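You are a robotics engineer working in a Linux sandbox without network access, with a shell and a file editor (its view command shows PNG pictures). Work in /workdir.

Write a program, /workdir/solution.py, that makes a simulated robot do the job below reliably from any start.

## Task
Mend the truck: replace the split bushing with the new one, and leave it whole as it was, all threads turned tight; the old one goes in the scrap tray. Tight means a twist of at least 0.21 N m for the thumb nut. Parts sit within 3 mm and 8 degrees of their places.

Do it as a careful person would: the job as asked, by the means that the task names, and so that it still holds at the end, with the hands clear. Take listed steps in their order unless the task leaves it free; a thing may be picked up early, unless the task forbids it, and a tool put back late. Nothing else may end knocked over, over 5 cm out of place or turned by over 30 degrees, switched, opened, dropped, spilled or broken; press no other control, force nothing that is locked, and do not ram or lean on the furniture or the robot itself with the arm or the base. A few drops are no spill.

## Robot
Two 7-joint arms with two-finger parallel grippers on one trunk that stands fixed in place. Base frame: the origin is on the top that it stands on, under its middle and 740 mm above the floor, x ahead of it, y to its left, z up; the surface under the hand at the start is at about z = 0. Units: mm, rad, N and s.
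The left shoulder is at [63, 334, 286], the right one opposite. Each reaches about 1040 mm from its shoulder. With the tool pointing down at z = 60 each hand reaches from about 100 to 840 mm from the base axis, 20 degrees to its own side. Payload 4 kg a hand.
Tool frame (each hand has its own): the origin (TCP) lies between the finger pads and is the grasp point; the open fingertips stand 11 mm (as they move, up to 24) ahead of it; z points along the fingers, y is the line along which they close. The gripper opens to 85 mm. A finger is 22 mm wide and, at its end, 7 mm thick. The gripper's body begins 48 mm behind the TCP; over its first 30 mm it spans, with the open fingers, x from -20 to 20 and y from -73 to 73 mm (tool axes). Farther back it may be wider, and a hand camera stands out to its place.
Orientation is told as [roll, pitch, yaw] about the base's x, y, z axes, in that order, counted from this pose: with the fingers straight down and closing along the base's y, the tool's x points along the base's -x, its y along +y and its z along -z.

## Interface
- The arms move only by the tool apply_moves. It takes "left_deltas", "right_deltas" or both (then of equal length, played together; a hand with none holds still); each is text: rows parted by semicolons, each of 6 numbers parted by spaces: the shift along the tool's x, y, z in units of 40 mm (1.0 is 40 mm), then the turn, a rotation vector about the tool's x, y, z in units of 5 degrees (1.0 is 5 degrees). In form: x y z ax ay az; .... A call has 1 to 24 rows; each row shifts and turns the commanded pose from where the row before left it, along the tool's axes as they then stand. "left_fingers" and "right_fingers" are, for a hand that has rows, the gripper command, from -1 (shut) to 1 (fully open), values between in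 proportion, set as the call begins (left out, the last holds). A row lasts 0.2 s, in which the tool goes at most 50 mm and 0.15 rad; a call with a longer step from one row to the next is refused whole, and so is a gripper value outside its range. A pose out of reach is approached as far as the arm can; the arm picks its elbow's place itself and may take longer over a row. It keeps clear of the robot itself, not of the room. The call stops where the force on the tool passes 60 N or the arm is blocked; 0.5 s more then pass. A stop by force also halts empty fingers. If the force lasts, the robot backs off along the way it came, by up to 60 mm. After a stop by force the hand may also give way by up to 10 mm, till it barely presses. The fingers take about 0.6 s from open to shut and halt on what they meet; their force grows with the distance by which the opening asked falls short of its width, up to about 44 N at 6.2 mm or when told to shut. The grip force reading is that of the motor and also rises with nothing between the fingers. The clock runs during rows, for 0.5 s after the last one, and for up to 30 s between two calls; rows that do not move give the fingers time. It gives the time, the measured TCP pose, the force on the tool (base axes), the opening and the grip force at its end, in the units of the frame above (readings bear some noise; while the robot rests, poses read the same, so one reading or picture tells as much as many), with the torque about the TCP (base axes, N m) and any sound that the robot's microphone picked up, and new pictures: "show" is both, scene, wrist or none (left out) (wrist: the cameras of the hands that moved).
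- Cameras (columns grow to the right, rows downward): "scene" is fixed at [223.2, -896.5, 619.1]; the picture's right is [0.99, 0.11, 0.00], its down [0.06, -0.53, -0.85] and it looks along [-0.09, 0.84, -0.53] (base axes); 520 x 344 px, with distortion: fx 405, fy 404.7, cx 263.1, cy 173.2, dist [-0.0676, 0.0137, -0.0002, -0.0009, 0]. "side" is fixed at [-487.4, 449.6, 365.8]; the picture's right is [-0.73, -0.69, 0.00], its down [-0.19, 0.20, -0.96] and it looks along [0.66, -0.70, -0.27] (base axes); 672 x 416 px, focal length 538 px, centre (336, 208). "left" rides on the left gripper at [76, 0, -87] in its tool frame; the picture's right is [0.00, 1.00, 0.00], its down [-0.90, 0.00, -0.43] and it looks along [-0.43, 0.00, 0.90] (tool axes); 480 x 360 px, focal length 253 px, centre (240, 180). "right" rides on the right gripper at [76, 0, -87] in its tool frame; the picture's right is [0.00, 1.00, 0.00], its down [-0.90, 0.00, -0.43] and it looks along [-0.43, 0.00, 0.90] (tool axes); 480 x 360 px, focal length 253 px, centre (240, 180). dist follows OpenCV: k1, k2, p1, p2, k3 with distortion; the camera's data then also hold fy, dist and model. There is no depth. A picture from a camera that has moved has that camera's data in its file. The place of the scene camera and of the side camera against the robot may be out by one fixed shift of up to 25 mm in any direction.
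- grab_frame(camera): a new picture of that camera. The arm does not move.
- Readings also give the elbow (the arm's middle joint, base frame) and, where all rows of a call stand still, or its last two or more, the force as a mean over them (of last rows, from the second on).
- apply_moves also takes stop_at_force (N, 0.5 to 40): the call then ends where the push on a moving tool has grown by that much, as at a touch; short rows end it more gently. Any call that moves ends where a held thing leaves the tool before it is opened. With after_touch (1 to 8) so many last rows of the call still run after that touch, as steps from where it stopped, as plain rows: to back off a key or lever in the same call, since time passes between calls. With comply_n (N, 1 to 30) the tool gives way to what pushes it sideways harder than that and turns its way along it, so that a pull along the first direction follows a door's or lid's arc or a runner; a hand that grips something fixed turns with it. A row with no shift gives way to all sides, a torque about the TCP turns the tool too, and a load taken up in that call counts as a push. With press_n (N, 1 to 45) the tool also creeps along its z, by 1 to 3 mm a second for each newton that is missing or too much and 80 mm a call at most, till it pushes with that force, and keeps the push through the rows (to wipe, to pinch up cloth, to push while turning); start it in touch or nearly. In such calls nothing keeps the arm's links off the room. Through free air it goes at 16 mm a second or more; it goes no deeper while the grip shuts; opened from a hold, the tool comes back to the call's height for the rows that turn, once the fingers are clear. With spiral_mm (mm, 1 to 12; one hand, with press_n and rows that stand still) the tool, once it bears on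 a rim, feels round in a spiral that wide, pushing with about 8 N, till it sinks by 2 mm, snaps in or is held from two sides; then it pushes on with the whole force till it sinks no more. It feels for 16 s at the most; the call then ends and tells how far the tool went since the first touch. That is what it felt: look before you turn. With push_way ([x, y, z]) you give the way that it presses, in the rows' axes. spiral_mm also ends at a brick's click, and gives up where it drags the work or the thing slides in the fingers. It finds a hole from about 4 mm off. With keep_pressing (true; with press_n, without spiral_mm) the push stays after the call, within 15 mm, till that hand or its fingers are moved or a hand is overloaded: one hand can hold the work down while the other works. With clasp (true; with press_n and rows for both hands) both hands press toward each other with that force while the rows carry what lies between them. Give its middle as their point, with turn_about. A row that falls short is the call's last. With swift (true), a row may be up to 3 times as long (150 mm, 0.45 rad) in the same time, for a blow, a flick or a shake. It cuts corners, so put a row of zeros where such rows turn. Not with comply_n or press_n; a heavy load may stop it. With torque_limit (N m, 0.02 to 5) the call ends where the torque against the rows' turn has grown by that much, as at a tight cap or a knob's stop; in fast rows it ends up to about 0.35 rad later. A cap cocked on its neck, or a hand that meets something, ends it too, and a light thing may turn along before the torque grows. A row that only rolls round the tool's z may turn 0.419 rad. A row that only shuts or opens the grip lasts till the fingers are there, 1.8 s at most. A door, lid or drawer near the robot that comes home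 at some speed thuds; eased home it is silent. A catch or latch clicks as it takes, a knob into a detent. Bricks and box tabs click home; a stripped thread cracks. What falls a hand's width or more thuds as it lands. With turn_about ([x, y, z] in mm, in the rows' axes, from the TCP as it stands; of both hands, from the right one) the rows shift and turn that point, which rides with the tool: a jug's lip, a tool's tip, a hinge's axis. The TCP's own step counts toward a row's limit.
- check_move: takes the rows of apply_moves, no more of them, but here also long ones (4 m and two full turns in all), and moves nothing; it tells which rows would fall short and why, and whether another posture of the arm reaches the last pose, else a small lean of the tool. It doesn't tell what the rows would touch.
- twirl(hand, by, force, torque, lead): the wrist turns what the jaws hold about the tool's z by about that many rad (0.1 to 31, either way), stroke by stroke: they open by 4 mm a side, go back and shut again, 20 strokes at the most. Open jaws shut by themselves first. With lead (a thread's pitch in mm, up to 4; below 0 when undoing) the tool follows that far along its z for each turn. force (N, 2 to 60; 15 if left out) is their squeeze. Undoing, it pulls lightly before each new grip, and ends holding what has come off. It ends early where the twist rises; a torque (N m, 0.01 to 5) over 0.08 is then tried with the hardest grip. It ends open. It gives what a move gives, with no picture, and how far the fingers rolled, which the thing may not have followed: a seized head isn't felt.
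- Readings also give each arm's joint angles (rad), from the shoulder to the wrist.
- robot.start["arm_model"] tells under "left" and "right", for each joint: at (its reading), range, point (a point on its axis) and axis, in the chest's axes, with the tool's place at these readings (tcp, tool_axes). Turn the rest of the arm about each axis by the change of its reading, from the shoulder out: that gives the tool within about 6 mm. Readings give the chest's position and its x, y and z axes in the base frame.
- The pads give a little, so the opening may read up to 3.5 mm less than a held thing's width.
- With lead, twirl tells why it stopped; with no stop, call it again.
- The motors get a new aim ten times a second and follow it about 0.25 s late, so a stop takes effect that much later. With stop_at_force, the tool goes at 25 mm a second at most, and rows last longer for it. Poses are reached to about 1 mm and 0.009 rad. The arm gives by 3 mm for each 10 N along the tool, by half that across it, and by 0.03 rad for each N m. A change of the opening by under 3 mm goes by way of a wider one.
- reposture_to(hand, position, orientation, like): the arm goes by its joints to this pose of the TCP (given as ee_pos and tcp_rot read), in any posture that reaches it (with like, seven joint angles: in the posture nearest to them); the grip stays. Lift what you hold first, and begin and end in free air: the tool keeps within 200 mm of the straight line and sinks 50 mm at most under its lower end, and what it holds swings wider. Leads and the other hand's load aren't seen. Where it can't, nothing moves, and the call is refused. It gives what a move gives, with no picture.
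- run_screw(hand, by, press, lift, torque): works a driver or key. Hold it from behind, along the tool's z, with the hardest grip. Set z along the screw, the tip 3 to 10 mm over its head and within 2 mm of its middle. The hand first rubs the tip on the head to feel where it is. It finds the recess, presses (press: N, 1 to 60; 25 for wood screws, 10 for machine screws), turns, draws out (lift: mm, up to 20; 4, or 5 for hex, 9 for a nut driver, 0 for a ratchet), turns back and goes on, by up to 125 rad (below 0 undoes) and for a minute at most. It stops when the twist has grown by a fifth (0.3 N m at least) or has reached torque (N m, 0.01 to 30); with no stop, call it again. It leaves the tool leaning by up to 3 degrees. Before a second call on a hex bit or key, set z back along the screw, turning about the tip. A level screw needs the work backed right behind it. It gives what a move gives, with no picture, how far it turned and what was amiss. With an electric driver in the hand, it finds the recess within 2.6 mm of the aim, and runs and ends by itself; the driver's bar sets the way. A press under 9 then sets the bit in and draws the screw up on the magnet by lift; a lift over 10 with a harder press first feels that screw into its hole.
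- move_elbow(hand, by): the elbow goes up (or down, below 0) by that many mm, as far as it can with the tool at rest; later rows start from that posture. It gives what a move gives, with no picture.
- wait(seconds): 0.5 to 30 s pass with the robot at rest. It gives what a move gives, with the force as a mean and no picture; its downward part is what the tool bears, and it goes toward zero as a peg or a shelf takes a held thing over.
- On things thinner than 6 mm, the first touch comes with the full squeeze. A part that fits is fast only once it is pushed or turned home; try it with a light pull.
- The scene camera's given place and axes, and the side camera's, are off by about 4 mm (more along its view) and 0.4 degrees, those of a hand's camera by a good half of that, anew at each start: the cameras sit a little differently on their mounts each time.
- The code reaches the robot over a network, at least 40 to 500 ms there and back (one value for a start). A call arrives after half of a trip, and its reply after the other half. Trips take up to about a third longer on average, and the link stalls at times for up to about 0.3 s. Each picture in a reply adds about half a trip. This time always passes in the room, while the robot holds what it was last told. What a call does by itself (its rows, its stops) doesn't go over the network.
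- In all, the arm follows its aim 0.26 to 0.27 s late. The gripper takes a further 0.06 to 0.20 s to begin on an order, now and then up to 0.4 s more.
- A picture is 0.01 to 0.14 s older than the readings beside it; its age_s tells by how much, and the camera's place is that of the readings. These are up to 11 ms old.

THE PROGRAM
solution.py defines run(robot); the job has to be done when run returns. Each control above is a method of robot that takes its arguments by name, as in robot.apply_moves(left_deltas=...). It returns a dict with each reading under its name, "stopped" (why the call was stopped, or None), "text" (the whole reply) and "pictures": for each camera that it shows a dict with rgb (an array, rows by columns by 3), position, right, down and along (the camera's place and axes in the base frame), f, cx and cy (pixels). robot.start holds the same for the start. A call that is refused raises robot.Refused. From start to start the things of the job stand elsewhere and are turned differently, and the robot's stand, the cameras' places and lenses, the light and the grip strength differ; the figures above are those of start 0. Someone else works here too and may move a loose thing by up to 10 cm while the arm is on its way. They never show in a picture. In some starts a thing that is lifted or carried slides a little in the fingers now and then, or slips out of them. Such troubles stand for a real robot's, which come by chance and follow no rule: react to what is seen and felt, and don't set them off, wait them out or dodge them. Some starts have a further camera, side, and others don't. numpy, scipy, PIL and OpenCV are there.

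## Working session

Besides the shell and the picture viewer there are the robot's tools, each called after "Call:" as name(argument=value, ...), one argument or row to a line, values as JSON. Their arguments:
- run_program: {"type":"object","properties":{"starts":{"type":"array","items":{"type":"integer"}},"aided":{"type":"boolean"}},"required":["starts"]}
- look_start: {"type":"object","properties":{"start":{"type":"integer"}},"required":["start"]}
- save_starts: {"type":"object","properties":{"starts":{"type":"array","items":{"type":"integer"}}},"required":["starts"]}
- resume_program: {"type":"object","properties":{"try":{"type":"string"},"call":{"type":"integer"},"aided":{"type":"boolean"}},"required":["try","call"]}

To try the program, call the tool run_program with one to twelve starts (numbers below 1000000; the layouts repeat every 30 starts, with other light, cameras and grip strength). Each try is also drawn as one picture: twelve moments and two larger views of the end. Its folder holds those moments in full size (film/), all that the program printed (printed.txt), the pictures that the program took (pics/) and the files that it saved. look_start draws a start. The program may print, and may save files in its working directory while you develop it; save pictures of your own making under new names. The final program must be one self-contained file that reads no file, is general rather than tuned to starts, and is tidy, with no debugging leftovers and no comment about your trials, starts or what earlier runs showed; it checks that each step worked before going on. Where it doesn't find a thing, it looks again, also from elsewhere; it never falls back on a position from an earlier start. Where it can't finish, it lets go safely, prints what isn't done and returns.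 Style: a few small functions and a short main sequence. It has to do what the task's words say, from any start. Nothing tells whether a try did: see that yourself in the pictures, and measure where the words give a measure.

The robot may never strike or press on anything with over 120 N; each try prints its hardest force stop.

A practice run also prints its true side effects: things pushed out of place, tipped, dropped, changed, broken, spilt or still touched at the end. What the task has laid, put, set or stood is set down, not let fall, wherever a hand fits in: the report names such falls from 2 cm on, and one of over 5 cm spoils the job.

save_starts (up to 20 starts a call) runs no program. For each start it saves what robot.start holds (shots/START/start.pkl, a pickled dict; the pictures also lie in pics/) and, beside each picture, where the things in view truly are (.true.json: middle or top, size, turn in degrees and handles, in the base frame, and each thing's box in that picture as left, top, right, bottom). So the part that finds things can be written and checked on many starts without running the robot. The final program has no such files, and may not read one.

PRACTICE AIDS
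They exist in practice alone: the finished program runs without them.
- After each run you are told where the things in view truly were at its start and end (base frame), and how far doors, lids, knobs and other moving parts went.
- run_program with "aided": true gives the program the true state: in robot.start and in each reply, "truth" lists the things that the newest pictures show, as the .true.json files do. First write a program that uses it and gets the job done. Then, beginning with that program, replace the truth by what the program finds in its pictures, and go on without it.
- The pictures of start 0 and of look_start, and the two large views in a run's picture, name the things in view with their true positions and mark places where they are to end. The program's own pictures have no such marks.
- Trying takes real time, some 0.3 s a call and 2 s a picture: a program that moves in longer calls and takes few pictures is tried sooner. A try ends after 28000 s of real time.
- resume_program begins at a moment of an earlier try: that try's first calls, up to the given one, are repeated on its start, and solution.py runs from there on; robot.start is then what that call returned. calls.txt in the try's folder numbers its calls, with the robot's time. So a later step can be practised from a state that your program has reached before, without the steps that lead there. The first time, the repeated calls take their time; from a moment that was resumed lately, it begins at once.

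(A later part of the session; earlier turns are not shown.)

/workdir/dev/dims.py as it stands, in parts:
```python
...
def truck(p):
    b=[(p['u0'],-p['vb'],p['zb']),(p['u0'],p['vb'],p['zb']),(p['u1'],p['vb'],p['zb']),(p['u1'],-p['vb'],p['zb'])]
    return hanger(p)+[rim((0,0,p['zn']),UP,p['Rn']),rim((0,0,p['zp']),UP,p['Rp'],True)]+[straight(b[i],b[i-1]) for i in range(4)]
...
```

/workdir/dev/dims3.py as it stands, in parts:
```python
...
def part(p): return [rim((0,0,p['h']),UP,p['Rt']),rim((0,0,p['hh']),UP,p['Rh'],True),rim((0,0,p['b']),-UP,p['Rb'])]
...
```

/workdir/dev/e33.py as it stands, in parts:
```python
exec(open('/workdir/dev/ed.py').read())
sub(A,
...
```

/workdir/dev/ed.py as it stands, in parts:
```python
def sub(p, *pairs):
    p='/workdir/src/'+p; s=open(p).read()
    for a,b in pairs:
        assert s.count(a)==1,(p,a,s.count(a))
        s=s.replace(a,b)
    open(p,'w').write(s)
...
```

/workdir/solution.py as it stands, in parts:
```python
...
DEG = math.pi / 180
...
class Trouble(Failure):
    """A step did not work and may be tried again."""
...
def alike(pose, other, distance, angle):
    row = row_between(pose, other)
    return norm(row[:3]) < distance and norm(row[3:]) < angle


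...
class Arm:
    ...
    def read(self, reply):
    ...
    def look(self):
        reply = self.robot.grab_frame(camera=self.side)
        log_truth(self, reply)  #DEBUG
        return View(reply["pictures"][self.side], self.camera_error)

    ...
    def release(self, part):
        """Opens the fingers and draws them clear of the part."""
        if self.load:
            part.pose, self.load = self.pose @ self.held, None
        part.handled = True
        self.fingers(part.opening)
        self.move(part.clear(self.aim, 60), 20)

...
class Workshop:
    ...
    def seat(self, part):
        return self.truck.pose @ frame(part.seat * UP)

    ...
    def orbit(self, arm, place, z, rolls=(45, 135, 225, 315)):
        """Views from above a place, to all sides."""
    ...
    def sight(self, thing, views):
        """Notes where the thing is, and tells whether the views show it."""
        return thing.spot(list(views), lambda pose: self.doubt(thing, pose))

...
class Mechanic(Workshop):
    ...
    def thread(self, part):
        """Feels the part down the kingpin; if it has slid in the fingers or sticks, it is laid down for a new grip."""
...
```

```bash
cd /workdir && cat src/6_job.py
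```

```text
class Workshop:
    """The two arms, what they have seen, and the ways of moving among the things."""

    def __init__(self, robot):
        self.robot, self.bench = robot, Bench()
        self.arms = [Arm(robot, "left"), Arm(robot, "right")]
        self.arm, self.helper = self.arms
        self.truck, self.tray, self.hanger = Truck(), Tray(), Hanger()
        along_axle = dict(pin_turns=(0, math.pi), pin_lean=11 * DEG)
        self.nut = Nut("thumb nut", "dull black", 79, 16, 29.4, (14.1, 9.0), sided=True, lift=7, pin_lean=0)
        self.washer = Ring("thick washer", "steel", 73, 6, 26.7, (13.4, 12.0), lift=0.5, **along_axle)
        self.cone = Ring("cone bushing", "red", 61, 12, 24.3, (10.55, 12.2), sided=True, **along_axle)
        self.old = Ring("split bushing", "brown", 40, 15, 24.6, (12.55, 12.1))
        self.new = Ring("new bushing", "orange", 40, 15, 24.6, (12.55, 12.1))
        self.nut.stop = THREAD_TOP
        self.parts = [self.nut, self.washer, self.cone, self.hanger, self.old, self.new]
        self.reserved, self.tried, self.in_vain, self.early = np.zeros((0, 3)), [], [], 0.0

    def other(self, arm):
        return self.arms[arm is self.arms[0]]

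    def seat(self, part):
        return self.truck.pose @ frame(part.seat * UP)

    def on_pin(self, part):
        return norm((part.pose - self.truck.pose)[:2, 3]) < 6 and part.pose[2, 3] > part.seat - 6

    def under_hanger(self, part):
        along, across, height = carry(inv(self.truck.pose), part.pose[:3, 3])
        covered = -35 < along < 100 and abs(across) < 135 and height < 45
        return self.on_pin(self.hanger) and covered and abs(across) + abs(along) > 14

    def others(self, part):
        """Points on the other parts, but for the rings on the kingpin."""
        others = [other for other in self.parts if other is not part and other.pose is not None]
        return np.concatenate([np.zeros((0, 3))] + [carry(other.pose, other.bulk) for other in others
                                                    if other is self.hanger or not self.on_pin(other)])

    def clash(self, arm, margin, part=None):
        """A measure of how deep the hand and its load reach into things at a pose."""
        things = np.maximum(self.bench.height, self.bench.heights_of(self.others(part or arm.load)))
        pin = np.zeros(3) if self.truck.pose is None else self.truck.pose[:3, 3]
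        with_pin = np.maximum(things, self.bench.heights_of(pin + self.nut.bulk + (PIN_TOP - self.nut.height) * UP))
        hull = np.r_[HAND, carry(arm.held, arm.load.bulk)] if arm.load else HAND
        fixtures = [fixture for fixture in (self.truck, self.tray) if fixture.pose is not None]

        def depth(pose):
            points = carry(pose, hull)
            heights = with_pin if margin or norm((pose[:3, 3] - pin)[:2]) > 70 else things
            blocked = sum(fixture.blocks(points).sum() for fixture in fixtures)
            return np.clip(heights[self.bench.cells(points)] + margin - points[:, 2], 0, 40).sum() + 80 * blocked
        return depth

    def routes(self, arm, target):
        """Ways across to above the target, the lowest first: direct, or with the arm drawn in while it swings."""
        lowest = max(arm.aim[2, 3], target[2, 3])
        heights = np.arange(lowest, max(lowest, 320) + 30, 30)
        for z in heights:
            yield [arm.raised(end, z) for end in (arm.aim, target)]
        for radius, z in itertools.product((450, 320), heights[::-2][::-1]):
            ends = [arm.raised(end, z) for end in (arm.aim, target)]
            bends = [at_height(arm.from_polar(np.r_[min(p[0], radius), p[1:]]), z) for p in map(arm.polar, ends)]
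            if all(map(arm.reaches, bends)):
                yield [ends[0], *bends, ends[1]]

    def route(self, arm, target):
        """Waypoints to the target, by the first way that is free or else the least obstructed one, and its cost."""
        if alike(arm.aim, target, 25, 10 * DEG):
            return [target], 0.0
        depth, other, rated = self.clash(arm, 25), self.other(arm), []
        for route in self.routes(arm, target):
            poses = [pose for leg in zip(route, route[1:]) for pose in arm.path(*leg, 30)]
            clash = max(depth(pose) + 10 * arm.crowding(pose, other) for pose in poses)
            rated.append((route + [target], clash + 0.2 * route[0][2, 3] + 10 * len(route)))
            if not clash:
                return rated[-1]
        return min(rated, key=lambda pair: pair[1])

    def travel(self, arm, target):
        for waypoint in self.route(arm, target)[0][:-1]:
            arm.go(waypoint, within=8)
            arm.settle()
        if self.clash(arm, 0)(target) and arm.feel(target, 8, 6):
            arm.move(shifted(arm.aim, 30 * UP))
            raise Trouble(f"something is in the {arm.side} hand's way")
        arm.go(target)

    def choose(self, arm, options, part=None):
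        """The best of the options (cost, hover pose, final pose, ...) that the arm can follow, without its cost."""
        depth, other = self.clash(arm, 0, part), self.other(arm)

        def rating(option):
            cost, hover, final = option[:3]
            return (cost + depth(hover) + 0.5 * depth(final) + 4 * abs(arm.polar(hover)[3] - arm.polar(arm.aim)[3])
                    + 5 * arm.crowding(at_height(hover, 170), other)
                    + 150 * sum(alike(final, tried, 30, angle * DEG) for tried in self.tried for angle in (12, 40)))

        feasible = (option for option in options if arm.reaches(option[1]) and arm.reaches(option[2])
                    and arm.crowding(option[1], other) < CROWDED and depth(option[1]) < 400)
        ranked = sorted(itertools.islice(feasible, 400), key=rating)
        for first in range(0, min(len(ranked), 120), 30):
            routed = [(option, *self.route(arm, option[1])) for option in ranked[first:first + 30]]
            for option, route, cost in sorted(routed, key=lambda entry: rating(entry[0]) + entry[2]):
                if arm.can_follow(route + [option[2]], other):
                    log(f"       chosen, cost {rating(option):.0f}, clash {depth(option[1]):.0f} {depth(option[2]):.0f} top {route[0][2, 3]:.0f} legs {len(route)} way {cost - 0.2 * route[0][2, 3] - 10 * (len(route) - 1):.0f}")  #DEBUG
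                    return option[1:]
        return None

    def approach(self, arm, options):
        """Takes the hand to the best option's hover pose, and gives its final pose."""
        choice = self.choose(arm, options)
        if choice is None:
            raise Trouble(f"the {arm.side} hand finds no way to its aim")
        self.travel(arm, choice[0])
        return choice[1]

    def make_way_for(self, arm):
        other = self.other(arm)
        rest = other.tucked
        if self.truck.pose is not None:
            rest = max(rest, other.home, key=lambda pose: norm((pose - self.truck.pose)[:2, 3]))
        if not alike(other.pose, rest, 20, 10 * DEG):
            self.travel(other, rest)

    def orbit(self, arm, place, z, rolls=(45, 135, 225, 315)):
        """Views from above a place, to all sides."""
        polar = arm.polar(frame((*place[:2], z), DOWN))
        polar[0] = np.clip(polar[0], 200, 600)
        if abs(arm.polar(arm.aim)[3] - rolls[0] * DEG) > math.pi * 0.75:
            rolls = rolls[::-1]
        for roll in rolls:
            pose = arm.from_polar(np.r_[polar[:3], roll * DEG, 0, 0, 0])
            if (z > 300 or not self.clash(arm, 10)(pose)) and arm.can_follow(self.route(arm, pose)[0], self.other(arm)):
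                self.travel(arm, pose)
                yield arm.look()

    def doubt(self, thing, pose):
        """How unlikely the thing is to be there: on another part, off the table, or where it was sought in vain."""
        def near(other):
            return norm((pose - other)[:3, 3] * (1, 1, 0.5)) < 14

        if thing not in self.parts:
            return 0.0
        if norm((pose - self.truck.pose)[:2, 3]) < 14:
            return float(pose[2, 3] < thing.seat - 6)
        cell = self.bench.cells(pose[:, 3])
        taken = [part.pose for part in self.parts
                 if part is not thing and part.pose is not None and not self.on_pin(part)]
        if self.bench.inland[cell] == 0 or any(map(near, taken + [self.truck.pose @ self.truck.pivot_cup])):
            return 1.0
        astray = not self.bench.bare[cell] and thing in (self.nut, self.washer, self.cone)
        return 0.28 * sum(map(near, self.in_vain)) + astray * (0.07 + 0.12 * (self.bench.height[cell] > 100))

    def sight(self, thing, views):
        """Notes where the thing is, and tells whether the views show it."""
        return thing.spot(list(views), lambda pose: self.doubt(thing, pose))

    def confirm(self, thing, arm):
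        """Looks from near at a ring that was seen only faintly, and tells whether it is there."""
        if not isinstance(thing, Ring) or thing.support > 0.85 or norm(thing.eye - thing.pose[:3, 3]) < 300:
            return True
        close = list(self.orbit(arm, thing.pose[:3, 3], 170))
        if len(close) < 2 or self.sight(thing, close):
            return True
        self.in_vain.append(thing.pose)
        return False

    def search(self, thing):
        """Looks for the thing where it last was, round the truck and all over the table."""
        known = [other.pose[:3, 3] for other in (thing, self.truck) if other.pose is not None]
        rounds = [(self.arm, place, z) for place in known for z in (170, 330)]
        for place in sorted(self.bench.viewpoints(), key=lambda place: norm(place - known[0]) if known else 0):
            rounds.append((min(self.arms, key=lambda arm: norm(place - arm.shoulder)), place, 330))
        for arm, place, z in rounds:
            self.make_way_for(arm)
            if self.sight(thing, self.orbit(arm, place, z)) and self.confirm(thing, arm):
                return
        raise Lost(f"the {thing.name} is nowhere to be seen")

    def survey(self):
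        """Looks over the table, picks the arm that works, and measures the truck and that arm's camera."""
        views = [View(self.robot.start["pictures"][arm.side], STILL) for arm in self.arms]
        for arm, wrist, yaw in zip(self.arms, ((380, 20, 650), (420, -440, 650)), (0.0, 0.35)):
            arm.go(arm.home)
            for lean in (5 * DEG, 28 * DEG):
                arm.go(frame(wrist, attitude(yaw, lean)) @ frame(WRIST * UP), within=8)
                views.append(arm.look())
        for view in views:
            self.bench.add(view)
        if not self.sight(self.truck, views[2:]):
            self.search(self.truck)
        pin = self.truck.pose[:3, 3]
        self.arm, self.helper = sorted(self.arms, key=lambda arm: abs(norm((pin - arm.shoulder)[:2]) - 440)
                                       + 1000 * (not arm.reaches(arm.upright(pin + 115 * UP, math.pi))))
        self.make_way_for(self.arm)
        close = list(self.orbit(self.arm, pin, 325))
        for view in close:
            self.bench.add(view)
        self.sight(self.truck, close)
        self.measure_truck(close)
        self.bench.lower(self.truck.pose, (-55, -135), (105, 135), 30)
        close += self.orbit(self.arm, self.truck.pose[:3, 3], 160)
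        self.measure_truck(close)
        for thing in (self.new, self.tray):
            if not (self.sight(thing, views[2:] + close) and self.confirm(thing, self.arm)):
                self.search(thing)
        if self.bench.height[self.bench.cells(carry(self.new.pose, 4 * self.new.bulk))].max() > 60:
            for view in self.orbit(self.arm, self.new.pose[:3, 3], 325):
                self.bench.add(view)
        self.bench.lower(self.truck.pose, (-55, -135), (105, 135), 30)
        self.reserved = carry(self.free_spot(self.arm, self.hanger, Hanger.held)[1] @ Hanger.held, Hanger.bulk)
        cv2.imwrite("bench.png", cv2.resize(np.c_[self.bench.height * 0.9, self.bench.bare * 255.0][::-1, ::-1].astype(np.uint8), None, fx=3, fy=3, interpolation=0))  #DEBUG

    def measure_truck(self, views):
        truck, axle = self.truck, frame(AXLE[0] * X)
        guesses = [truck.pose, spun(truck.pose @ axle, math.pi) @ inv(axle)]
        pose = best_fit(views, truck.shape, guesses, truck.leeway, FAR)[0]
        camera_leeway = (2, 2, 3.5, 0.004, 0.004, 0.004)
        truck.pose, support, error = fit(views, truck.shape, pose, truck.leeway, camera_leeway, (6, 6) + NEAR)
        log("       truck", show(truck.pose), support, error[:3], error[3:] / DEG)  #DEBUG
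        if support < 0.45 or len(views) < 4:
            raise Trouble("the truck does not look as it should")
        self.arm.camera_error = self.arm.camera_error + error
        for view in views:
            view.pose = view.pose @ step_of(error)
        for part in self.parts[:-1]:
            part.pose = self.seat(part)
        wound = inv(truck.pose) @ self.arm.upright(truck.pose[:3, 3], WOUND)
        self.nut.pin_turns = [yaw_and_tilt(wound[:3, :3])[0]]

    def handy(self, arm, part, held, spot):
        """Whether the arm can finish laying the part on this spot, and the working hand can take it from there."""
        if part is not self.hanger:
            return self.arm.reaches(self.arm.upright(spot[:3, 3] + 25 * UP, math.pi))
        if part.tumbles and not arm.reaches(spot @ frame(part.ring_way[-1]) @ part.lying @ inv(held)):
            return False
        grip = spot @ frame(part.tumbles * part.run) @ part.resting @ inv(part.held)
        return self.arm.reaches(grip) and self.arm.reaches(part.clear(grip, 60))

    def free_spot(self, arm, part, held):
        """Hover and final pose for setting the part down on bare table near the truck."""
        taken = np.r_[self.others(part), self.reserved[:0 if part is self.hanger else None]]
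        free = self.bench.bare & (self.bench.heights_of(taken) == 0)
        room = ndimage.distance_transform_edt(free) * Bench.CELL
        places = np.insert(Bench.CELLS[::2, ::2][room[::2, ::2] > part.room], 2, 0, axis=1)
        spokes = carry(inv(self.truck.pose), places)
        beyond = (part is not self.hanger) & (spokes[:, 0] + 75 > 0.5 * abs(spokes[:, 1]))
        to_feet = np.min([norm((places - each.shoulder)[:, :2], axis=1) for each in self.arms], axis=0)
        drawbacks = (0.2 * norm(spokes, axis=1) + 25 * beyond + 0.4 * np.maximum(230 - to_feet, 0)
                     + 0.3 * np.maximum(160 - self.bench.inland[self.bench.cells(places)], 0))
        options = []
        for yaw in Ring.turns:
            least = room[self.bench.cells(places[:, None] + part.footprint @ turn(UP * yaw).T)].min(1)
            costs = drawbacks + np.maximum(part.room + 30 - least, 0)
            options += [(cost, place, yaw) for cost, place in zip(costs[least > part.room], places[least > part.room])]
        options.sort(key=lambda option: option[0])
        spots = ((cost, frame(place, turn(UP * yaw))) for cost, place, yaw in options)
        finals = ((cost, spot @ part.lying @ inv(held)) for cost, spot in spots if self.handy(arm, part, held, spot))
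< truncated lines 261-305 >
..., 3] - carry(grip, [(-11, 0, 22.4), (11, 0, 22.4)])[:, 2].min()
        arm.go(ring.clear(grip, 34), 15)
        arm.slide(ground - 4 - arm.aim[2, 3], 4, 4)
        log(f"       level {ring.level:.1f} -> {arm.position[2] - ground:.1f}")  #DEBUG
        if arm.position[2] - ground > max(ring.level, 0) + 5:
            arm.release(ring)
            raise Trouble(f"something beside the {ring.name} is in the fingers' way")
        ring.bring_to(arm.position[2] - ground)
        return ring.pose @ inv(before) @ grip

    def pick(self, arm, part, grip, held):
        """Goes down from above the part, grips it and lifts it clear."""
        if self.on_pin(part) or part.perched or part is self.hanger:
            arm.go(part.clear(grip, 34), 15, within=1.2)
        else:
            grip = self.sound(arm, part, grip)
            arm.go(part.clear(grip, 6), 4, within=1.0)
        if arm.feel(grip, 5) and arm.feel(grip, 5) and not alike(arm.pose, grip, 3, 5 * DEG):
            arm.release(part)
            raise Trouble(f"the fingers do not get down to the {part.name}")
        if not arm.shut_on(part):
            self.miss(arm, part)
        arm.load, arm.held = part, shifted(held, row_between(arm.pose, grip)[:3] * (1, 0, 1))
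        if not arm.slide(PIN_TOP + 12 - part.seat if self.on_pin(part) else 25, 12, 5):
            arm.release(part)
            self.in_vain.append(part.pose)
            raise Trouble(f"the {part.name} does not come free")

    def miss(self, arm, part):
        arm.release(part)
        part.pose = frame(part.pose[:3, 3] * (1, 1, 0))
        raise Trouble(f"the fingers have missed the {part.name}")

    def take(self, part):
        """Gets the part into the working hand; one that has tumbled or lies out of its way is first laid right."""
        if part is self.nut and self.on_pin(part):
            return self.unscrew()
        for _ in range(5):
            for arm in (self.arm, self.helper):
                if choice := self.hover_over(arm, part):
                    break
            else:
                self.in_vain.append(part.pose)
                break
            grip, held, fits_pin = choice
            self.pick(arm, part, grip, held)
            if fits_pin:
                return
            self.park(part, arm)
        raise Trouble(f"no hand gets at the {part.name}")

    def locate(self, part):
        """Finds a part anew; one that was let go over the kingpin and shows nowhere near is felt for there."""
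        if not self.on_pin(part):
            self.search(part)
        elif not self.sight(part, self.orbit(self.arm, part.pose[:3, 3], 170)):
            part.pose = at_height(part.pose, min(part.pose[2, 3], part.stop))
        if self.on_pin(part):
            part.pose = at_height(self.seat(part), np.clip(part.pose[2, 3], part.seat, PIN_TOP))

    def transfer(self, part, put):
        """Takes the part and puts it away, anew after each trouble; one under the hanger is only dug out."""
        self.tried, self.in_vain = [], []
        for attempt in range(10):
            try:
                for arm in self.arms:
                    if arm.load and (arm is self.helper or part.tumbles):
                        self.park(part, arm)
                if not self.arm.load:
                    if attempt:
                        self.locate(part)
                    if part is self.old and self.tray.holds(part):
                        return
                    if part is not self.hanger and self.under_hanger(part):
                        raise Lost(f"the {part.name} lies under the hanger")
                    self.take(part)
                return put(part)
            except Trouble as trouble:
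                print(f"Trying again: {trouble}.")
            except Lost as lost:
                if self.arm.load or part is self.hanger or not self.on_pin(self.hanger):
                    raise
                print(f"Taking the hanger off: {lost}.")
                self.strip(but=part)
                return self.transfer(part, self.park)
        raise Failure(f"the {part.name} could not be put in its place")

    def strip(self, but=None):
        for part in (self.nut, self.washer, self.cone, self.hanger):
            if part is not but and self.on_pin(part):
                log("== take off", part.name)  #DEBUG
                self.transfer(part, self.park)

    def discard(self):
        self.transfer(self.old, self.scrap)

    def rebuild(self):
        stack = (self.new, self.hanger, self.cone, self.washer, self.nut)
        for _ in range(16):
            missing = [part for part in stack if not self.on_pin(part)]
            if not missing:
                return
            log("== put on", missing[0].name)  #DEBUG
            self.transfer(missing[0], self.screw_on if missing[0] is self.nut else self.mount)
        raise Failure("parts keep falling under the hanger")

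    def touch_down(self, arm, final, force):
        """Lowers the load till it bears; a touch well above the final pose counts only if it recurs elsewhere."""
        self.tried.append(final)
        arm.go(shifted(final, 30 * UP), 15)
        touched = not arm.slide(-38, force, 4)
        before, self.early = self.early, arm.position[2] - final[2, 3]
        if not touched or self.early > max(15, before + 4):
            arm.go(shifted(final, 40 * UP), 15)
            raise Trouble(f"the {arm.load.name} does not come to rest where it should")

    def set_down(self, arm, final, floor):
        """Sets the load on the floor under the final pose, lets go, and sees where it lies."""
        part = arm.load
        self.touch_down(arm, shifted(final, (floor - carry(final @ arm.held, part.bulk)[:, 2].min()) * UP), 3)
        arm.release(part)
        if not self.sight(part, [arm.look()]):
            self.sight(part, self.orbit(arm, part.pose[:3, 3], 170))

    def gates(self, pose):
        """Rated poses level with this one over the kingpin: a ring is best raised and lowered beside the truck."""
        sides = [] if self.arm.load is self.hanger else [(-75, 0, 0), (-70, 45, 0), (-70, -45, 0)]
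        return [(abs(side[1]), shifted(pose, self.truck.pose[:3, :3] @ side)) for side in sides] + [(250, pose)]

    def leave_pin(self):
        arm = self.arm
        if arm.load and arm.load_height() > PIN_TOP + 5 and norm((arm.pose @ arm.held - self.truck.pose)[:2, 3]) < 10:
            arm.go((self.choose(arm, [(cost, gate, gate) for cost, gate in self.gates(arm.aim)]) or [arm.aim])[0])

    def park(self, part, arm=None):
        arm = arm or self.arm
        if part is self.hanger and part.tumbles:
            return self.turn_over(arm, part)
        self.leave_pin()
        hover, final = self.free_spot(arm, part, arm.held)
        self.travel(arm, hover)
        self.set_down(arm, final, 0.0)

    def turn_over(self, arm, hanger):
        """Lets the hanger dangle by its ring, stands it on its wheels and draws it over till it lies right."""
        arm.held = rolled(arm.held, hanger.ring, hanger.dangling - pitch_of(arm.pose @ arm.held))
        arm.go(at_height(arm.aim, max(arm.position[2], 110)), 10)
        hover, final = self.free_spot(arm, hanger, arm.held)
        self.travel(arm, hover)
        arm.fingers(hanger.width - 3.3)
        self.touch_down(arm, shifted(final, -4 * UP), 7)
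        spot, stand = final @ arm.held @ inv(hanger.lying), at_height(arm.aim, final[2, 3] - 2)
        for shift in hanger.ring_way:
            arm.move(shifted(stand, spot[:3, :3] @ shift), 8)
        arm.release(hanger)
        self.search(hanger)

    def scrap(self, part):
        arm, grasp = self.arm, frame(-carry(self.arm.held, part.height / 2 * UP))
        self.leave_pin()
        for _ in range(3):
            middle = self.tray.pose[:3, 3]
            finals = [(abs(lean) + 5 * (lean < 0), frame(middle + 14 * UP, attitude(yaw, lean * DEG)) @ grasp)
                      for lean in range(-30, 31, 10) for yaw in np.arange(18) * 20 * DEG]
            final = self.approach(arm, [(cost, shifted(final, 70 * UP), final) for cost, final in finals])
            if not self.sight(self.tray, [arm.look()]):
                self.search(self.tray)
            elif norm(self.tray.pose[:3, 3] - middle) < 15:
                self.set_down(arm, shifted(final, self.tray.pose[:3, 3] - middle), self.tray.floor)
                break
        if arm.load or not self.tray.holds(part):
            raise Trouble(f"the {part.name} is not in the tray")

    def find_pin(self, seat):
        """Pecks and wiggles round the kingpin's top with the held part; tells whether that has gone onto it."""
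        arm = self.arm
        if not arm.slide(PIN_TOP + 3 - arm.load_height(), 5, 3):
            return False
        for i in range(12):
            above = at_height(shifted(seat, math.sqrt(0.8 * i) * way(2.4 * i)), PIN_TOP + 3)
            arm.go(above @ inv(arm.held), 4, within=1.0)
            if not arm.feel(shifted(arm.aim, -8 * UP), 4, step=1.2) or arm.load_height() < PIN_TOP - 3:
                return True
            if arm.load is not self.hanger and arm.wiggle(2, 3.5) > 1.8:
                return True
        return False

    def thread(self, part):
        """Feels the part down the kingpin; if it has slid in the fingers or sticks, it is laid down for a new grip."""
        arm = self.arm
        finals = [at_height(self.seat(part), part.stop) @ spin @ inv(arm.held) for spin in spins(part.pin_turns)]
        rise = (PIN_TOP + 14 - part.stop) * UP
        final = self.approach(arm, [(*gate, final) for final in finals for gate in self.gates(shifted(final, rise))])
        arm.go(shifted(final, rise))
        seat = final @ arm.held
        seen = part.in_hand(arm.look(), arm.pose @ arm.held)
        if seen is not None:
            arm.held = inv(arm.pose) @ seen
            if self.find_pin(seat):
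                for force in (4, 5, 7):
                    arm.slide(part.stop - 4 - arm.load_height(), force, 2)
                    if abs(arm.load_height() - part.stop) < 2.5:
                        return
            if not arm.slide(PIN_TOP + 14 - arm.load_height(), 12, 4):
                arm.release(part)
                raise Trouble(f"the {part.name} sticks on the kingpin")
        self.park(part)
        fault = "has slid in the fingers" if seen is None else "does not go down the kingpin"
        raise Trouble(f"the {part.name} {fault}")

    def mount(self, part):
        self.thread(part)
        self.arm.release(part)
        part.pose = seat = self.seat(part)
        if part is self.hanger and not (self.sight(part, [self.arm.look()]) and alike(part.pose, seat, 3.5, 6.5 * DEG)):
            raise Trouble("the wheel hanger does not sit in its place")

    def regrip_nut(self, roll):
        """Opens the fingers, winds the wrist to this roll and grips the nut anew."""
        arm, nut = self.arm, self.nut
        arm.load = None
        arm.fingers(nut.opening)
        arm.roll(arm.polar(arm.aim)[3] - roll)
        if abs(arm.joints[2]) > 1.4:
            arm.go(shifted(arm.aim, 60 * UP), 15)
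            arm.settle()
            arm.go(shifted(arm.aim, -30 * UP), 15, within=1.5)
        arm.go(arm.upright(carry(nut.pose, nut.grip(0)[:3, 3]), roll), 6, within=1.0)
        if not arm.shut_on(nut):
            self.miss(arm, nut)

    def stroke(self, angle, **options):
        """Turns the gripped nut and follows it along the thread; tells whether the twist stopped that."""
        arm, nut = self.arm, self.nut
        height = np.clip(nut.pose[2, 3] - angle / TAU * PITCH, nut.seat, THREAD_TOP)
        if angle > 0:
            arm.move(shifted(arm.aim, -UP))
        nut.pose = at_height(self.seat(nut), height)
        return arm.roll(angle, **options)

    def unscrew(self):
        arm, nut = self.arm, self.nut
        self.travel(arm, arm.upright(self.truck.pose[:3, 3] + 155 * UP, UNWOUND))
        for _ in range(16):
            self.regrip_nut(UNWOUND)
            self.stroke(UNWOUND - WOUND)
            if nut.pose[2, 3] > THREAD_TOP - 1.5 and not arm.feel(shifted(arm.aim, 6 * UP), 5, step=1.5):
                arm.load, arm.held = nut, inv(nut.grip(0))
                return arm.go(shifted(arm.aim, 14 * UP), 5)
        arm.release(nut)
        raise Trouble("the thumb nut does not come off")

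    def screw_on(self, nut):
        arm = self.arm
        self.thread(nut)
        arm.load, nut.pose = None, at_height(self.seat(nut), THREAD_TOP)
        for _ in range(18):
            if self.stroke(WOUND - UNWOUND, torque_limit=0.15) and self.tighten():
                return arm.release(nut)
            self.regrip_nut(WOUND)
        arm.release(nut)
        raise Trouble("the thumb nut does not get tight")

    def tighten(self):
        arm = self.arm
        arm.read(self.robot.twirl(hand=arm.side, by=1.2, force=30, torque=TIGHT, lead=PITCH))
        arm.aim = arm.pose
        log_move(arm, 0)  #DEBUG
        return "rose to the torque" in str(arm.reply["stopped"])

    def inspect(self):
        """Measures the nut and the hanger on the finished truck."""
        views = list(self.orbit(self.arm, self.truck.pose[:3, 3], 155))
        for part, leeway in ((self.nut, (1, 1, 4, 0, 0, 0)), (self.hanger, (3, 3, 3, 0.03, 0.01, 0.1))):
            pose, support, _ = fit(views, part.shape, self.seat(part), leeway, reaches=(8, 8) + NEAR)
            log(f"       inspect {part.name} {support:.2f}", row_between(self.seat(part), pose))  #DEBUG
            if not alike(pose, self.seat(part), 3, 8 * DEG):
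                raise Failure(f"the {part.name} is not in its place")

    def withdraw(self):
        """Sets down whatever is still held and takes the hands clear."""
        for arm in self.arms:
            try:
                if arm.load:
                    self.park(arm.load, arm)
            except (Failure, self.robot.Refused):
                with contextlib.suppress(Trouble):
                    if arm.load:
                        arm.slide(10 - arm.position[2], 4, 4)
                        arm.release(arm.load)
            if arm.width < 33:
                arm.fingers(Ring.opening)
            arm.move(at_height(arm.aim, max(arm.position[2], 240)))


def run(robot):
    job = Mechanic(robot)
    steps = [("find the truck, the new bushing and the scrap tray", job.survey),
             ("take off the nut, the washer, the cone bushing and the hanger", job.strip),
             ("put the split bushing in the scrap tray", job.discard),
             ("mount the new bushing and the other parts, and tighten the nut", job.rebuild),
             ("check the finished truck", job.inspect)]
    try:
        while steps:
            log("==", steps[0][0])  #DEBUG
            steps[0][1]()
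            steps.pop(0)
    except (Failure, robot.Refused) as failure:
        print(f"Stopped: {failure}. Not done: {'; '.join(name for name, _ in steps)}.")
    job.withdraw()
```

```bash
cd /workdir && cat dev/ed.py && cat dev/build.sh && python3 - <<'EOF'
exec(open('dev/ed.py').read())
sub(J, ('''    def mount(self, part):
        self.thread(part)
        self.arm.release(part)
        part.pose = seat = self.seat(part)
        if part is self.hanger and not (self.sight(part, [self.arm.look()]) and alike(part.pose, seat, 3.5, 6.5 * DEG)):
            raise Trouble("the wheel hanger does not sit in its place")
''', '''    def sits(self, part, views):
        return self.sight(part, views) and alike(part.pose, self.seat(part), 3.5, 6.5 * DEG)

    def mount(self, part):
        arm = self.arm
        self.thread(part)
        arm.release(part)
        part.pose = self.seat(part)
        if part is self.hanger and not self.sits(part, [arm.look()]):
            if not self.sits(part, self.orbit(arm, self.truck.pose[:3, 3], 170)):
                raise Trouble("the wheel hanger does not sit in its place")
'''))
EOF
bash dev/build.sh final; grep -n -E '\blog\(|log_|show\(|DEBUG|truth|imwrite|open\(' solution.py; wc -l solution.py; awk 'length>120' solution.py | wc -l; python3 -m pyflakes solution.py 2>&1 | head
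```

```text
def sub(p, *pairs):
    p='/workdir/src/'+p; s=open(p).read()
    for a,b in pairs:
        assert s.count(a)==1,(p,a,s.count(a))
        s=s.replace(a,b)
    open(p,'w').write(s)
def cut(p, start, end, new):
    p='/workdir/src/'+p; s=open(p).read(); a=s.index(start); b=s.index(end,a) if end else len(s)
    open(p,'w').write(s[:a]+new+s[b:])
G,A,V,F,T,J='1_geo.py','2_arm.py','3_view.py','4_fit.py','5_things.py','6_job.py'
#!/bin/bash
# build.sh [final]
cd /workdir
if [ "$1" = final ]; then cat src/[1-9]*.py | grep -v '#DEBUG' | python3 -c "
import re,sys
s=sys.stdin.read()
s=re.sub(r'\n\n\n+(    def )',r'\n\n\1',s)
sys.stdout.write(s)" > solution.py; else cat src/*.py > solution.py; fi
python3 -c "import ast;ast.parse(open('solution.py').read())" && wc -l solution.py
1493 solution.py
355:    logs = np.log(cv2.GaussianBlur(rgb, (0, 0), 1.2) + 4)
1493 solution.py
0
python3.13: No module named pyflakes
```

```bash
cd /workdir && sed -n 1,330p solution.py
```

```text
"""Replaces the split bushing of a skateboard truck and builds the truck up again.

Poses are 4x4 matrices in the base frame (mm, rad). Things are found in the hand cameras'
pictures, by fitting their edges.
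"""
import contextlib
import itertools
import math

import cv2
import numpy as np
from numpy.linalg import inv, norm
from scipy import ndimage
from scipy.signal import fftconvolve
from scipy.spatial.transform import Rotation

TAU = 2 * math.pi
DEG = math.pi / 180
X, Y, UP = np.eye(3)
DOWN = np.diag([-1.0, 1.0, -1.0])
STILL = np.zeros(6)

# The robot: link lengths, the shut fingertips' lead, and points on the hand's hull (tool frame).
WRIST, UPPER_ARM, FOREARM, TIPS = 310.0, 421.0, 314.0, 23.9
HAND = np.array([(x, side * y, z) for side in (-1, 1) for xs, y, z in (
    ((-11, 11), 26, 22), ((-15, 15), 50, -12), ((-25, 0, 25), 73, -50), ((60, 100), 45, -75), ((100,), 10, -75),
    *((xs, y, z) for z in range(-310, -100, 40) for xs, y in (((-50, 50), 10), ((-30, 30), 40)))) for x in xs])

# The truck: heights on the kingpin, its thread, and the axle as seen from the hanger's ring.
PIN_TOP, THREAD_TOP, PITCH, HOLE = 94.6, 88.0, 1.5, 4.85
AXLE = np.array([32.8, 0.0, 11.5])
TIGHT = 0.33

# How far an arm may come into the room that is kept round the other one.
CROWDED = 25.0

# The wrist's roll at the two ends of a stroke on the nut.
WOUND, UNWOUND = 300 * DEG, 60 * DEG

# How far from a guessed outline an edge is sought (pixels), round by round.
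NEAR = (5, 4, 3, 2.5, 2, 1.5, 1.5)
FAR = (14, 14, 10, 10, 7) + NEAR


class Failure(Exception):
    """The job cannot go on."""


class Trouble(Failure):
    """A step did not work and may be tried again."""


class Lost(Failure):
    """A thing is nowhere to be seen."""


def turn(vector):
    return Rotation.from_rotvec(np.array(vector, float)).as_matrix()


def way(angle):
    return np.array([math.cos(angle), math.sin(angle), 0.0])


def frame(position=(0, 0, 0), axes=np.eye(3)):
    pose = np.eye(4)
    pose[:3, :3], pose[:3, 3] = axes, position
    return pose


def shifted(pose, shift):
    return frame(pose[:3, 3] + shift, pose[:3, :3])


def at_height(pose, z):
    return shifted(pose, (z - pose[2, 3]) * UP)


def backed(tool, distance):
    return shifted(tool, -distance * tool[:3, 2])


def spun(pose, angle):
    return pose @ frame(axes=turn(UP * angle))


def spins(angles):
    return [spun(np.eye(4), angle) for angle in angles]


def carry(pose, points):
    return np.asarray(points, float) @ pose[:3, :3].T + pose[:3, 3]


def step_of(row):
    return frame(row[:3], turn(row[3:]))


def row_between(start, end):
    step = inv(start) @ end
    return np.r_[step[:3, 3], Rotation.from_matrix(step[:3, :3]).as_rotvec()]


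def rows_along(poses):
    return [row_between(start, end) for start, end in zip(poses, poses[1:])]


def alike(pose, other, distance, angle):
    row = row_between(pose, other)
    return norm(row[:3]) < distance and norm(row[3:]) < angle


def attitude(yaw, lean=0.0):
    """Tool axes with the fingers down, leaning about their closing line (camera side up)."""
    return turn(UP * yaw) @ turn(Y * lean) @ DOWN


def yaw_and_tilt(axes):
    hinge = np.cross(-UP, axes[:, 2])
    tilt = hinge / max(norm(hinge), 1e-9) * math.atan2(norm(hinge), -axes[2, 2])
    level = turn(-tilt) @ axes
    return math.atan2(-level[1, 0], -level[0, 0]), tilt


def arm_pitches(radius, height):
    """How far upper arm and forearm point above the level, for a wrist at this place from the shoulder."""
    span, pitch = math.hypot(radius, height), math.atan2(height, radius)
    upper, fore = (math.acos(np.clip((a**2 + span**2 - b**2) / (2 * a * span), -1, 1))
                   for a, b in ((UPPER_ARM, FOREARM), (FOREARM, UPPER_ARM)))
    return pitch + upper, pitch - fore


class Arm:
    """One arm: its readings, the pose that it was last told to take, what it holds, and its moves."""

    def __init__(self, robot, side):
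        self.robot, self.side = robot, side
        self.shoulder = np.array([60.0, 330.0 if side == "left" else -330.0, 286.0])
        self.camera_error = STILL
        self.load = self.held = None
        self.read(robot.start)
        self.aim = self.pose
        self.home = at_height(self.pose, max(self.position[2], 350))
        self.tucked = self.from_polar(np.r_[270, self.polar(self.home)[1:]])

    def read(self, reply):
        def value(name):
            return np.array(reply[f"{self.side}_{name}"], float)
        self.reply = reply
        self.position, self.width, self.elbow = value("ee_pos"), float(value("width")), value("elbow")
        self.pose = frame(self.position, Rotation.from_euler("xyz", value("tcp_rot")).as_matrix() @ DOWN)
        self.joints, self.force = value("joint angles"), value("ft_force")

    def load_height(self):
        return (self.pose @ self.held)[2, 3]

    def look(self):
        reply = self.robot.grab_frame(camera=self.side)
        return View(reply["pictures"][self.side], self.camera_error)

    def polar(self, pose):
        """The wrist's place about the shoulder (radius, bearing, height), the hand's roll and its tilt."""
        wrist = pose[:3, 3] - WRIST * pose[:3, 2] - self.shoulder
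        bearing = math.atan2(wrist[1], wrist[0])
        yaw, tilt = yaw_and_tilt(pose[:3, :3])
        return np.r_[math.hypot(*wrist[:2]), bearing, wrist[2], (yaw - bearing) % TAU, tilt]

    def from_polar(self, p):
        axes = turn(p[4:]) @ attitude(p[1] + p[3])
        return frame(self.shoulder + p[0] * way(p[1]) + p[2] * UP + WRIST * axes[:, 2], axes)

    def upright(self, position, roll):
        """The tool's pose with the fingers straight down and the wrist rolled this far."""
        return frame(position, attitude(self.polar(frame(position, DOWN))[1] + roll))

    def reaches(self, pose):
        radius, bearing, height, roll = self.polar(pose)[:4]
        span = math.hypot(radius, height)
        if not (252 < span < 715 and radius > 150 and 28 * DEG < roll < 332 * DEG and abs(bearing) < 2.4):
            return False
        pitch = arm_pitches(radius, height)[1]
        return (math.cos(pitch) * way(bearing) + math.sin(pitch) * UP) @ pose[:3, 2] > math.cos(1.95)

    def raised(self, pose, z):
        """The pose lifted to this height, or as near to it as the arm gets."""
        return next(filter(self.reaches, (at_height(pose, h) for h in np.arange(z, pose[2, 3], -15))), pose)

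    def path(self, start, end, step=45.0):
        """Poses from start to end, round the shoulder and within the wrist's range."""
        a, b = self.polar(start), self.polar(end)
        count = max(1, math.ceil(norm(end[:3, 3] - start[:3, 3]) / step))
        while True:
            poses = [self.from_polar(a + (b - a) * i / count) for i in range(count + 1)]
            rows = np.array(rows_along(poses))
            excess = max(norm(rows[:, :3], axis=1).max() / step, norm(rows[:, 3:], axis=1).max() / 0.145)
            if excess < 1.001:
                return poses
            count = math.ceil(count * excess)

    def deltas(self, rows):
        unit = np.repeat([40.0, 5 * DEG], 3)
        return {f"{self.side}_deltas": "; ".join(" ".join(f"{v:.6f}" for v in row / unit) for row in rows)}

    def bones(self, pose):
        """Points along the arm's links, with the tool at this pose and the elbow up."""
        radius, bearing, height = self.polar(pose)[:3]
        pitch = arm_pitches(radius, height)[0]
        elbow = self.shoulder + UPPER_ARM * (math.cos(pitch) * way(bearing) + math.sin(pitch) * UP)
        joints = np.array([self.shoulder, elbow, backed(pose, WRIST)[:3, 3], pose[:3, 3]])
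        return np.linspace(joints[:-1], joints[1:], 9).reshape(-1, 3)

    def crowding(self, pose, other):
        """By how much this arm, with its tool at that pose, comes nearer to the other one than is comfortable."""
        hands = min(norm((backed(pose, back) - other.pose)[:2, 3]) for back in (0, WRIST))
        links = norm(self.bones(pose)[:, None] - other.bones(other.pose), axis=2).min()
        return max(215 - hands, 150 - links, 0)

    def can_follow(self, waypoints, other):
        poses = [self.aim]
        for waypoint in waypoints:
            leg = self.path(poses[-1], waypoint)[1:]
            if any(self.crowding(pose, other) > CROWDED for pose in leg):
                return False
            poses += leg[::-math.ceil(len(leg) * len(waypoints) / 24)][::-1]
        text = self.robot.check_move(**self.deltas(rows_along(poses)))["text"]
        return "fall short" not in text

    def play(self, rows, **options):
        """Runs the rows and tells whether they were stopped or fell short."""
        self.read(self.robot.apply_moves(**self.deltas(rows), **options))
        for row in rows:
            self.aim = self.aim @ step_of(row)
        stopped = bool(self.reply["stopped"]) or "as far as the arm can" in self.reply["text"]
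        if stopped:
            self.aim = self.pose
        elif np.any(rows) and norm(self.force[:2]) < 2 and -6 < self.force[2] < 2:
            self.aim = self.aim @ step_of(0.3 * row_between(self.aim, self.pose))
        if self.load and (self.width < self.load.width - 7 or "left the tool" in self.reply["text"]):
            part = self.load
            self.release(part)
            raise Trouble(f"the {part.name} has slipped out of the fingers")
        return stopped

    def move(self, target, step=45.0, **options):
        rows = rows_along(self.path(self.aim, target, step)) + [STILL]
        return any(self.play(rows[i:i + 24], **options) for i in range(0, len(rows), 24))

    def feel(self, target, force, step=4.0):
        """Moves slowly towards the target and tells whether a touch ended that."""
        return self.move(target, step, stop_at_force=force)

    def slide(self, rise, force, step):
        """Feels its way up or down, past brief rubs and giving way sideways; tells whether it got through."""
        goal = self.aim[2, 3] + rise
        for _ in range(8):
            before = self.position[2]
            if not self.feel(at_height(shifted(self.aim, np.clip(0.3 * self.force, -1, 1)), goal), force, step):
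                return True
            if abs(self.position[2] - before) < 1.5:
                break
        return False

    def wiggle(self, radius, press):
        """Circles once or twice while bearing down, and tells how far the tool has sunk by that."""
        before = self.position[2]
        shifts = [radius * min(i / 5, 1, 10 - i / 2) * way(i * TAU / 8) - press * min(i / 8, 1) * UP for i in range(21)]
        poses = [shifted(self.aim, shift) for shift in shifts]
        self.play(rows_along(poses) + [STILL] * 3)
        return before - self.position[2]

    def go(self, target, step=45.0, within=4.0):
        for _ in range(3):
            if alike(self.pose, target, within, within * 0.7 * DEG):
                return
            self.move(target, step)
        if not alike(self.pose, target, 4.0, 3 * DEG):
            raise Trouble(f"the {self.side} hand does not get to {target[:3, 3].round()}")

    def roll(self, angle, **options):
        """Turns the tool about its z; a positive angle winds a nut on."""
        count = max(1, math.ceil(abs(angle) / 0.25))
        return self.play([np.r_[0, 0, 0, 0, 0, angle / count]] * count, **options)

    def fingers(self, width):
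        self.play([STILL], **{f"{self.side}_fingers": width / 42.5 - 1})

    def shut_on(self, part):
        """Squeezes the part fully, but leaves too wide a gap to catch the kingpin if the part is gone."""
        self.fingers(part.width - 9)
        return abs(self.width - part.width) < 2.2

    def release(self, part):
        """Opens the fingers and draws them clear of the part."""
        if self.load:
            part.pose, self.load = self.pose @ self.held, None
        part.handled = True
        self.fingers(part.opening)
        self.move(part.clear(self.aim, 60), 20)

    def settle(self):
        """Brings the elbow back over the line from shoulder to wrist, where it has drifted aside."""
        if abs(self.joints[2]) < 0.6:
            return
        radius, bearing, height, roll = self.polar(self.aim)[:4]
        upper, fore = arm_pitches(radius, height)
        mirror = -1 if self.side == "left" else 1
        like = [mirror * bearing, TAU / 4 - upper, 0, upper - fore, 0, TAU / 4 + fore, mirror * (roll - math.pi)]
        place, angles = self.aim[:3, 3].tolist(), Rotation.from_matrix(self.aim[:3, :3] @ DOWN).as_euler("xyz").tolist()
        with contextlib.suppress(self.robot.Refused):
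            self.read(self.robot.reposture_to(hand=self.side, position=place, orientation=angles, like=like))


class View:
    """A picture of a hand camera with masks of its colours, and the camera's corrected pose."""

    def __init__(self, picture, error):
        axes = np.c_[picture["right"], picture["down"], picture["along"]]
        self.pose = frame(picture["position"], Rotation.from_matrix(axes).as_matrix()) @ step_of(error)
        self.focal, self.centre = picture["f"], np.array([picture["cx"], picture["cy"]]) - 0.5
        rgb = cv2.GaussianBlur(picture["rgb"].astype(np.float32), (0, 0), 0.7)
        self.tone = np.sqrt(rgb)
        hue, saturation, value = cv2.split(cv2.cvtColor(rgb, cv2.COLOR_RGB2HSV))
        self.table = table_mask(rgb)
        light = value / np.median(value[self.table] if self.table.any() else value)
        warm = (hue > 17) & (hue < 52)
        self.orange, self.wood = warm & (saturation > 0.62), warm & (saturation > 0.33)
        self.brown = self.wood & (saturation < 0.75) & (light < 1.3)
        self.red = ((hue < 17) | (hue > 340)) & (saturation > 0.42)
        self.teal = (hue > 115) & (hue < 185) & (saturation > 0.2) & ~self.table
        self.black = light < 0.38
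```

```bash
cd /workdir && cp solution.py dev/solution_037.py && cp -r src src_037
```

```text
(no output)
```

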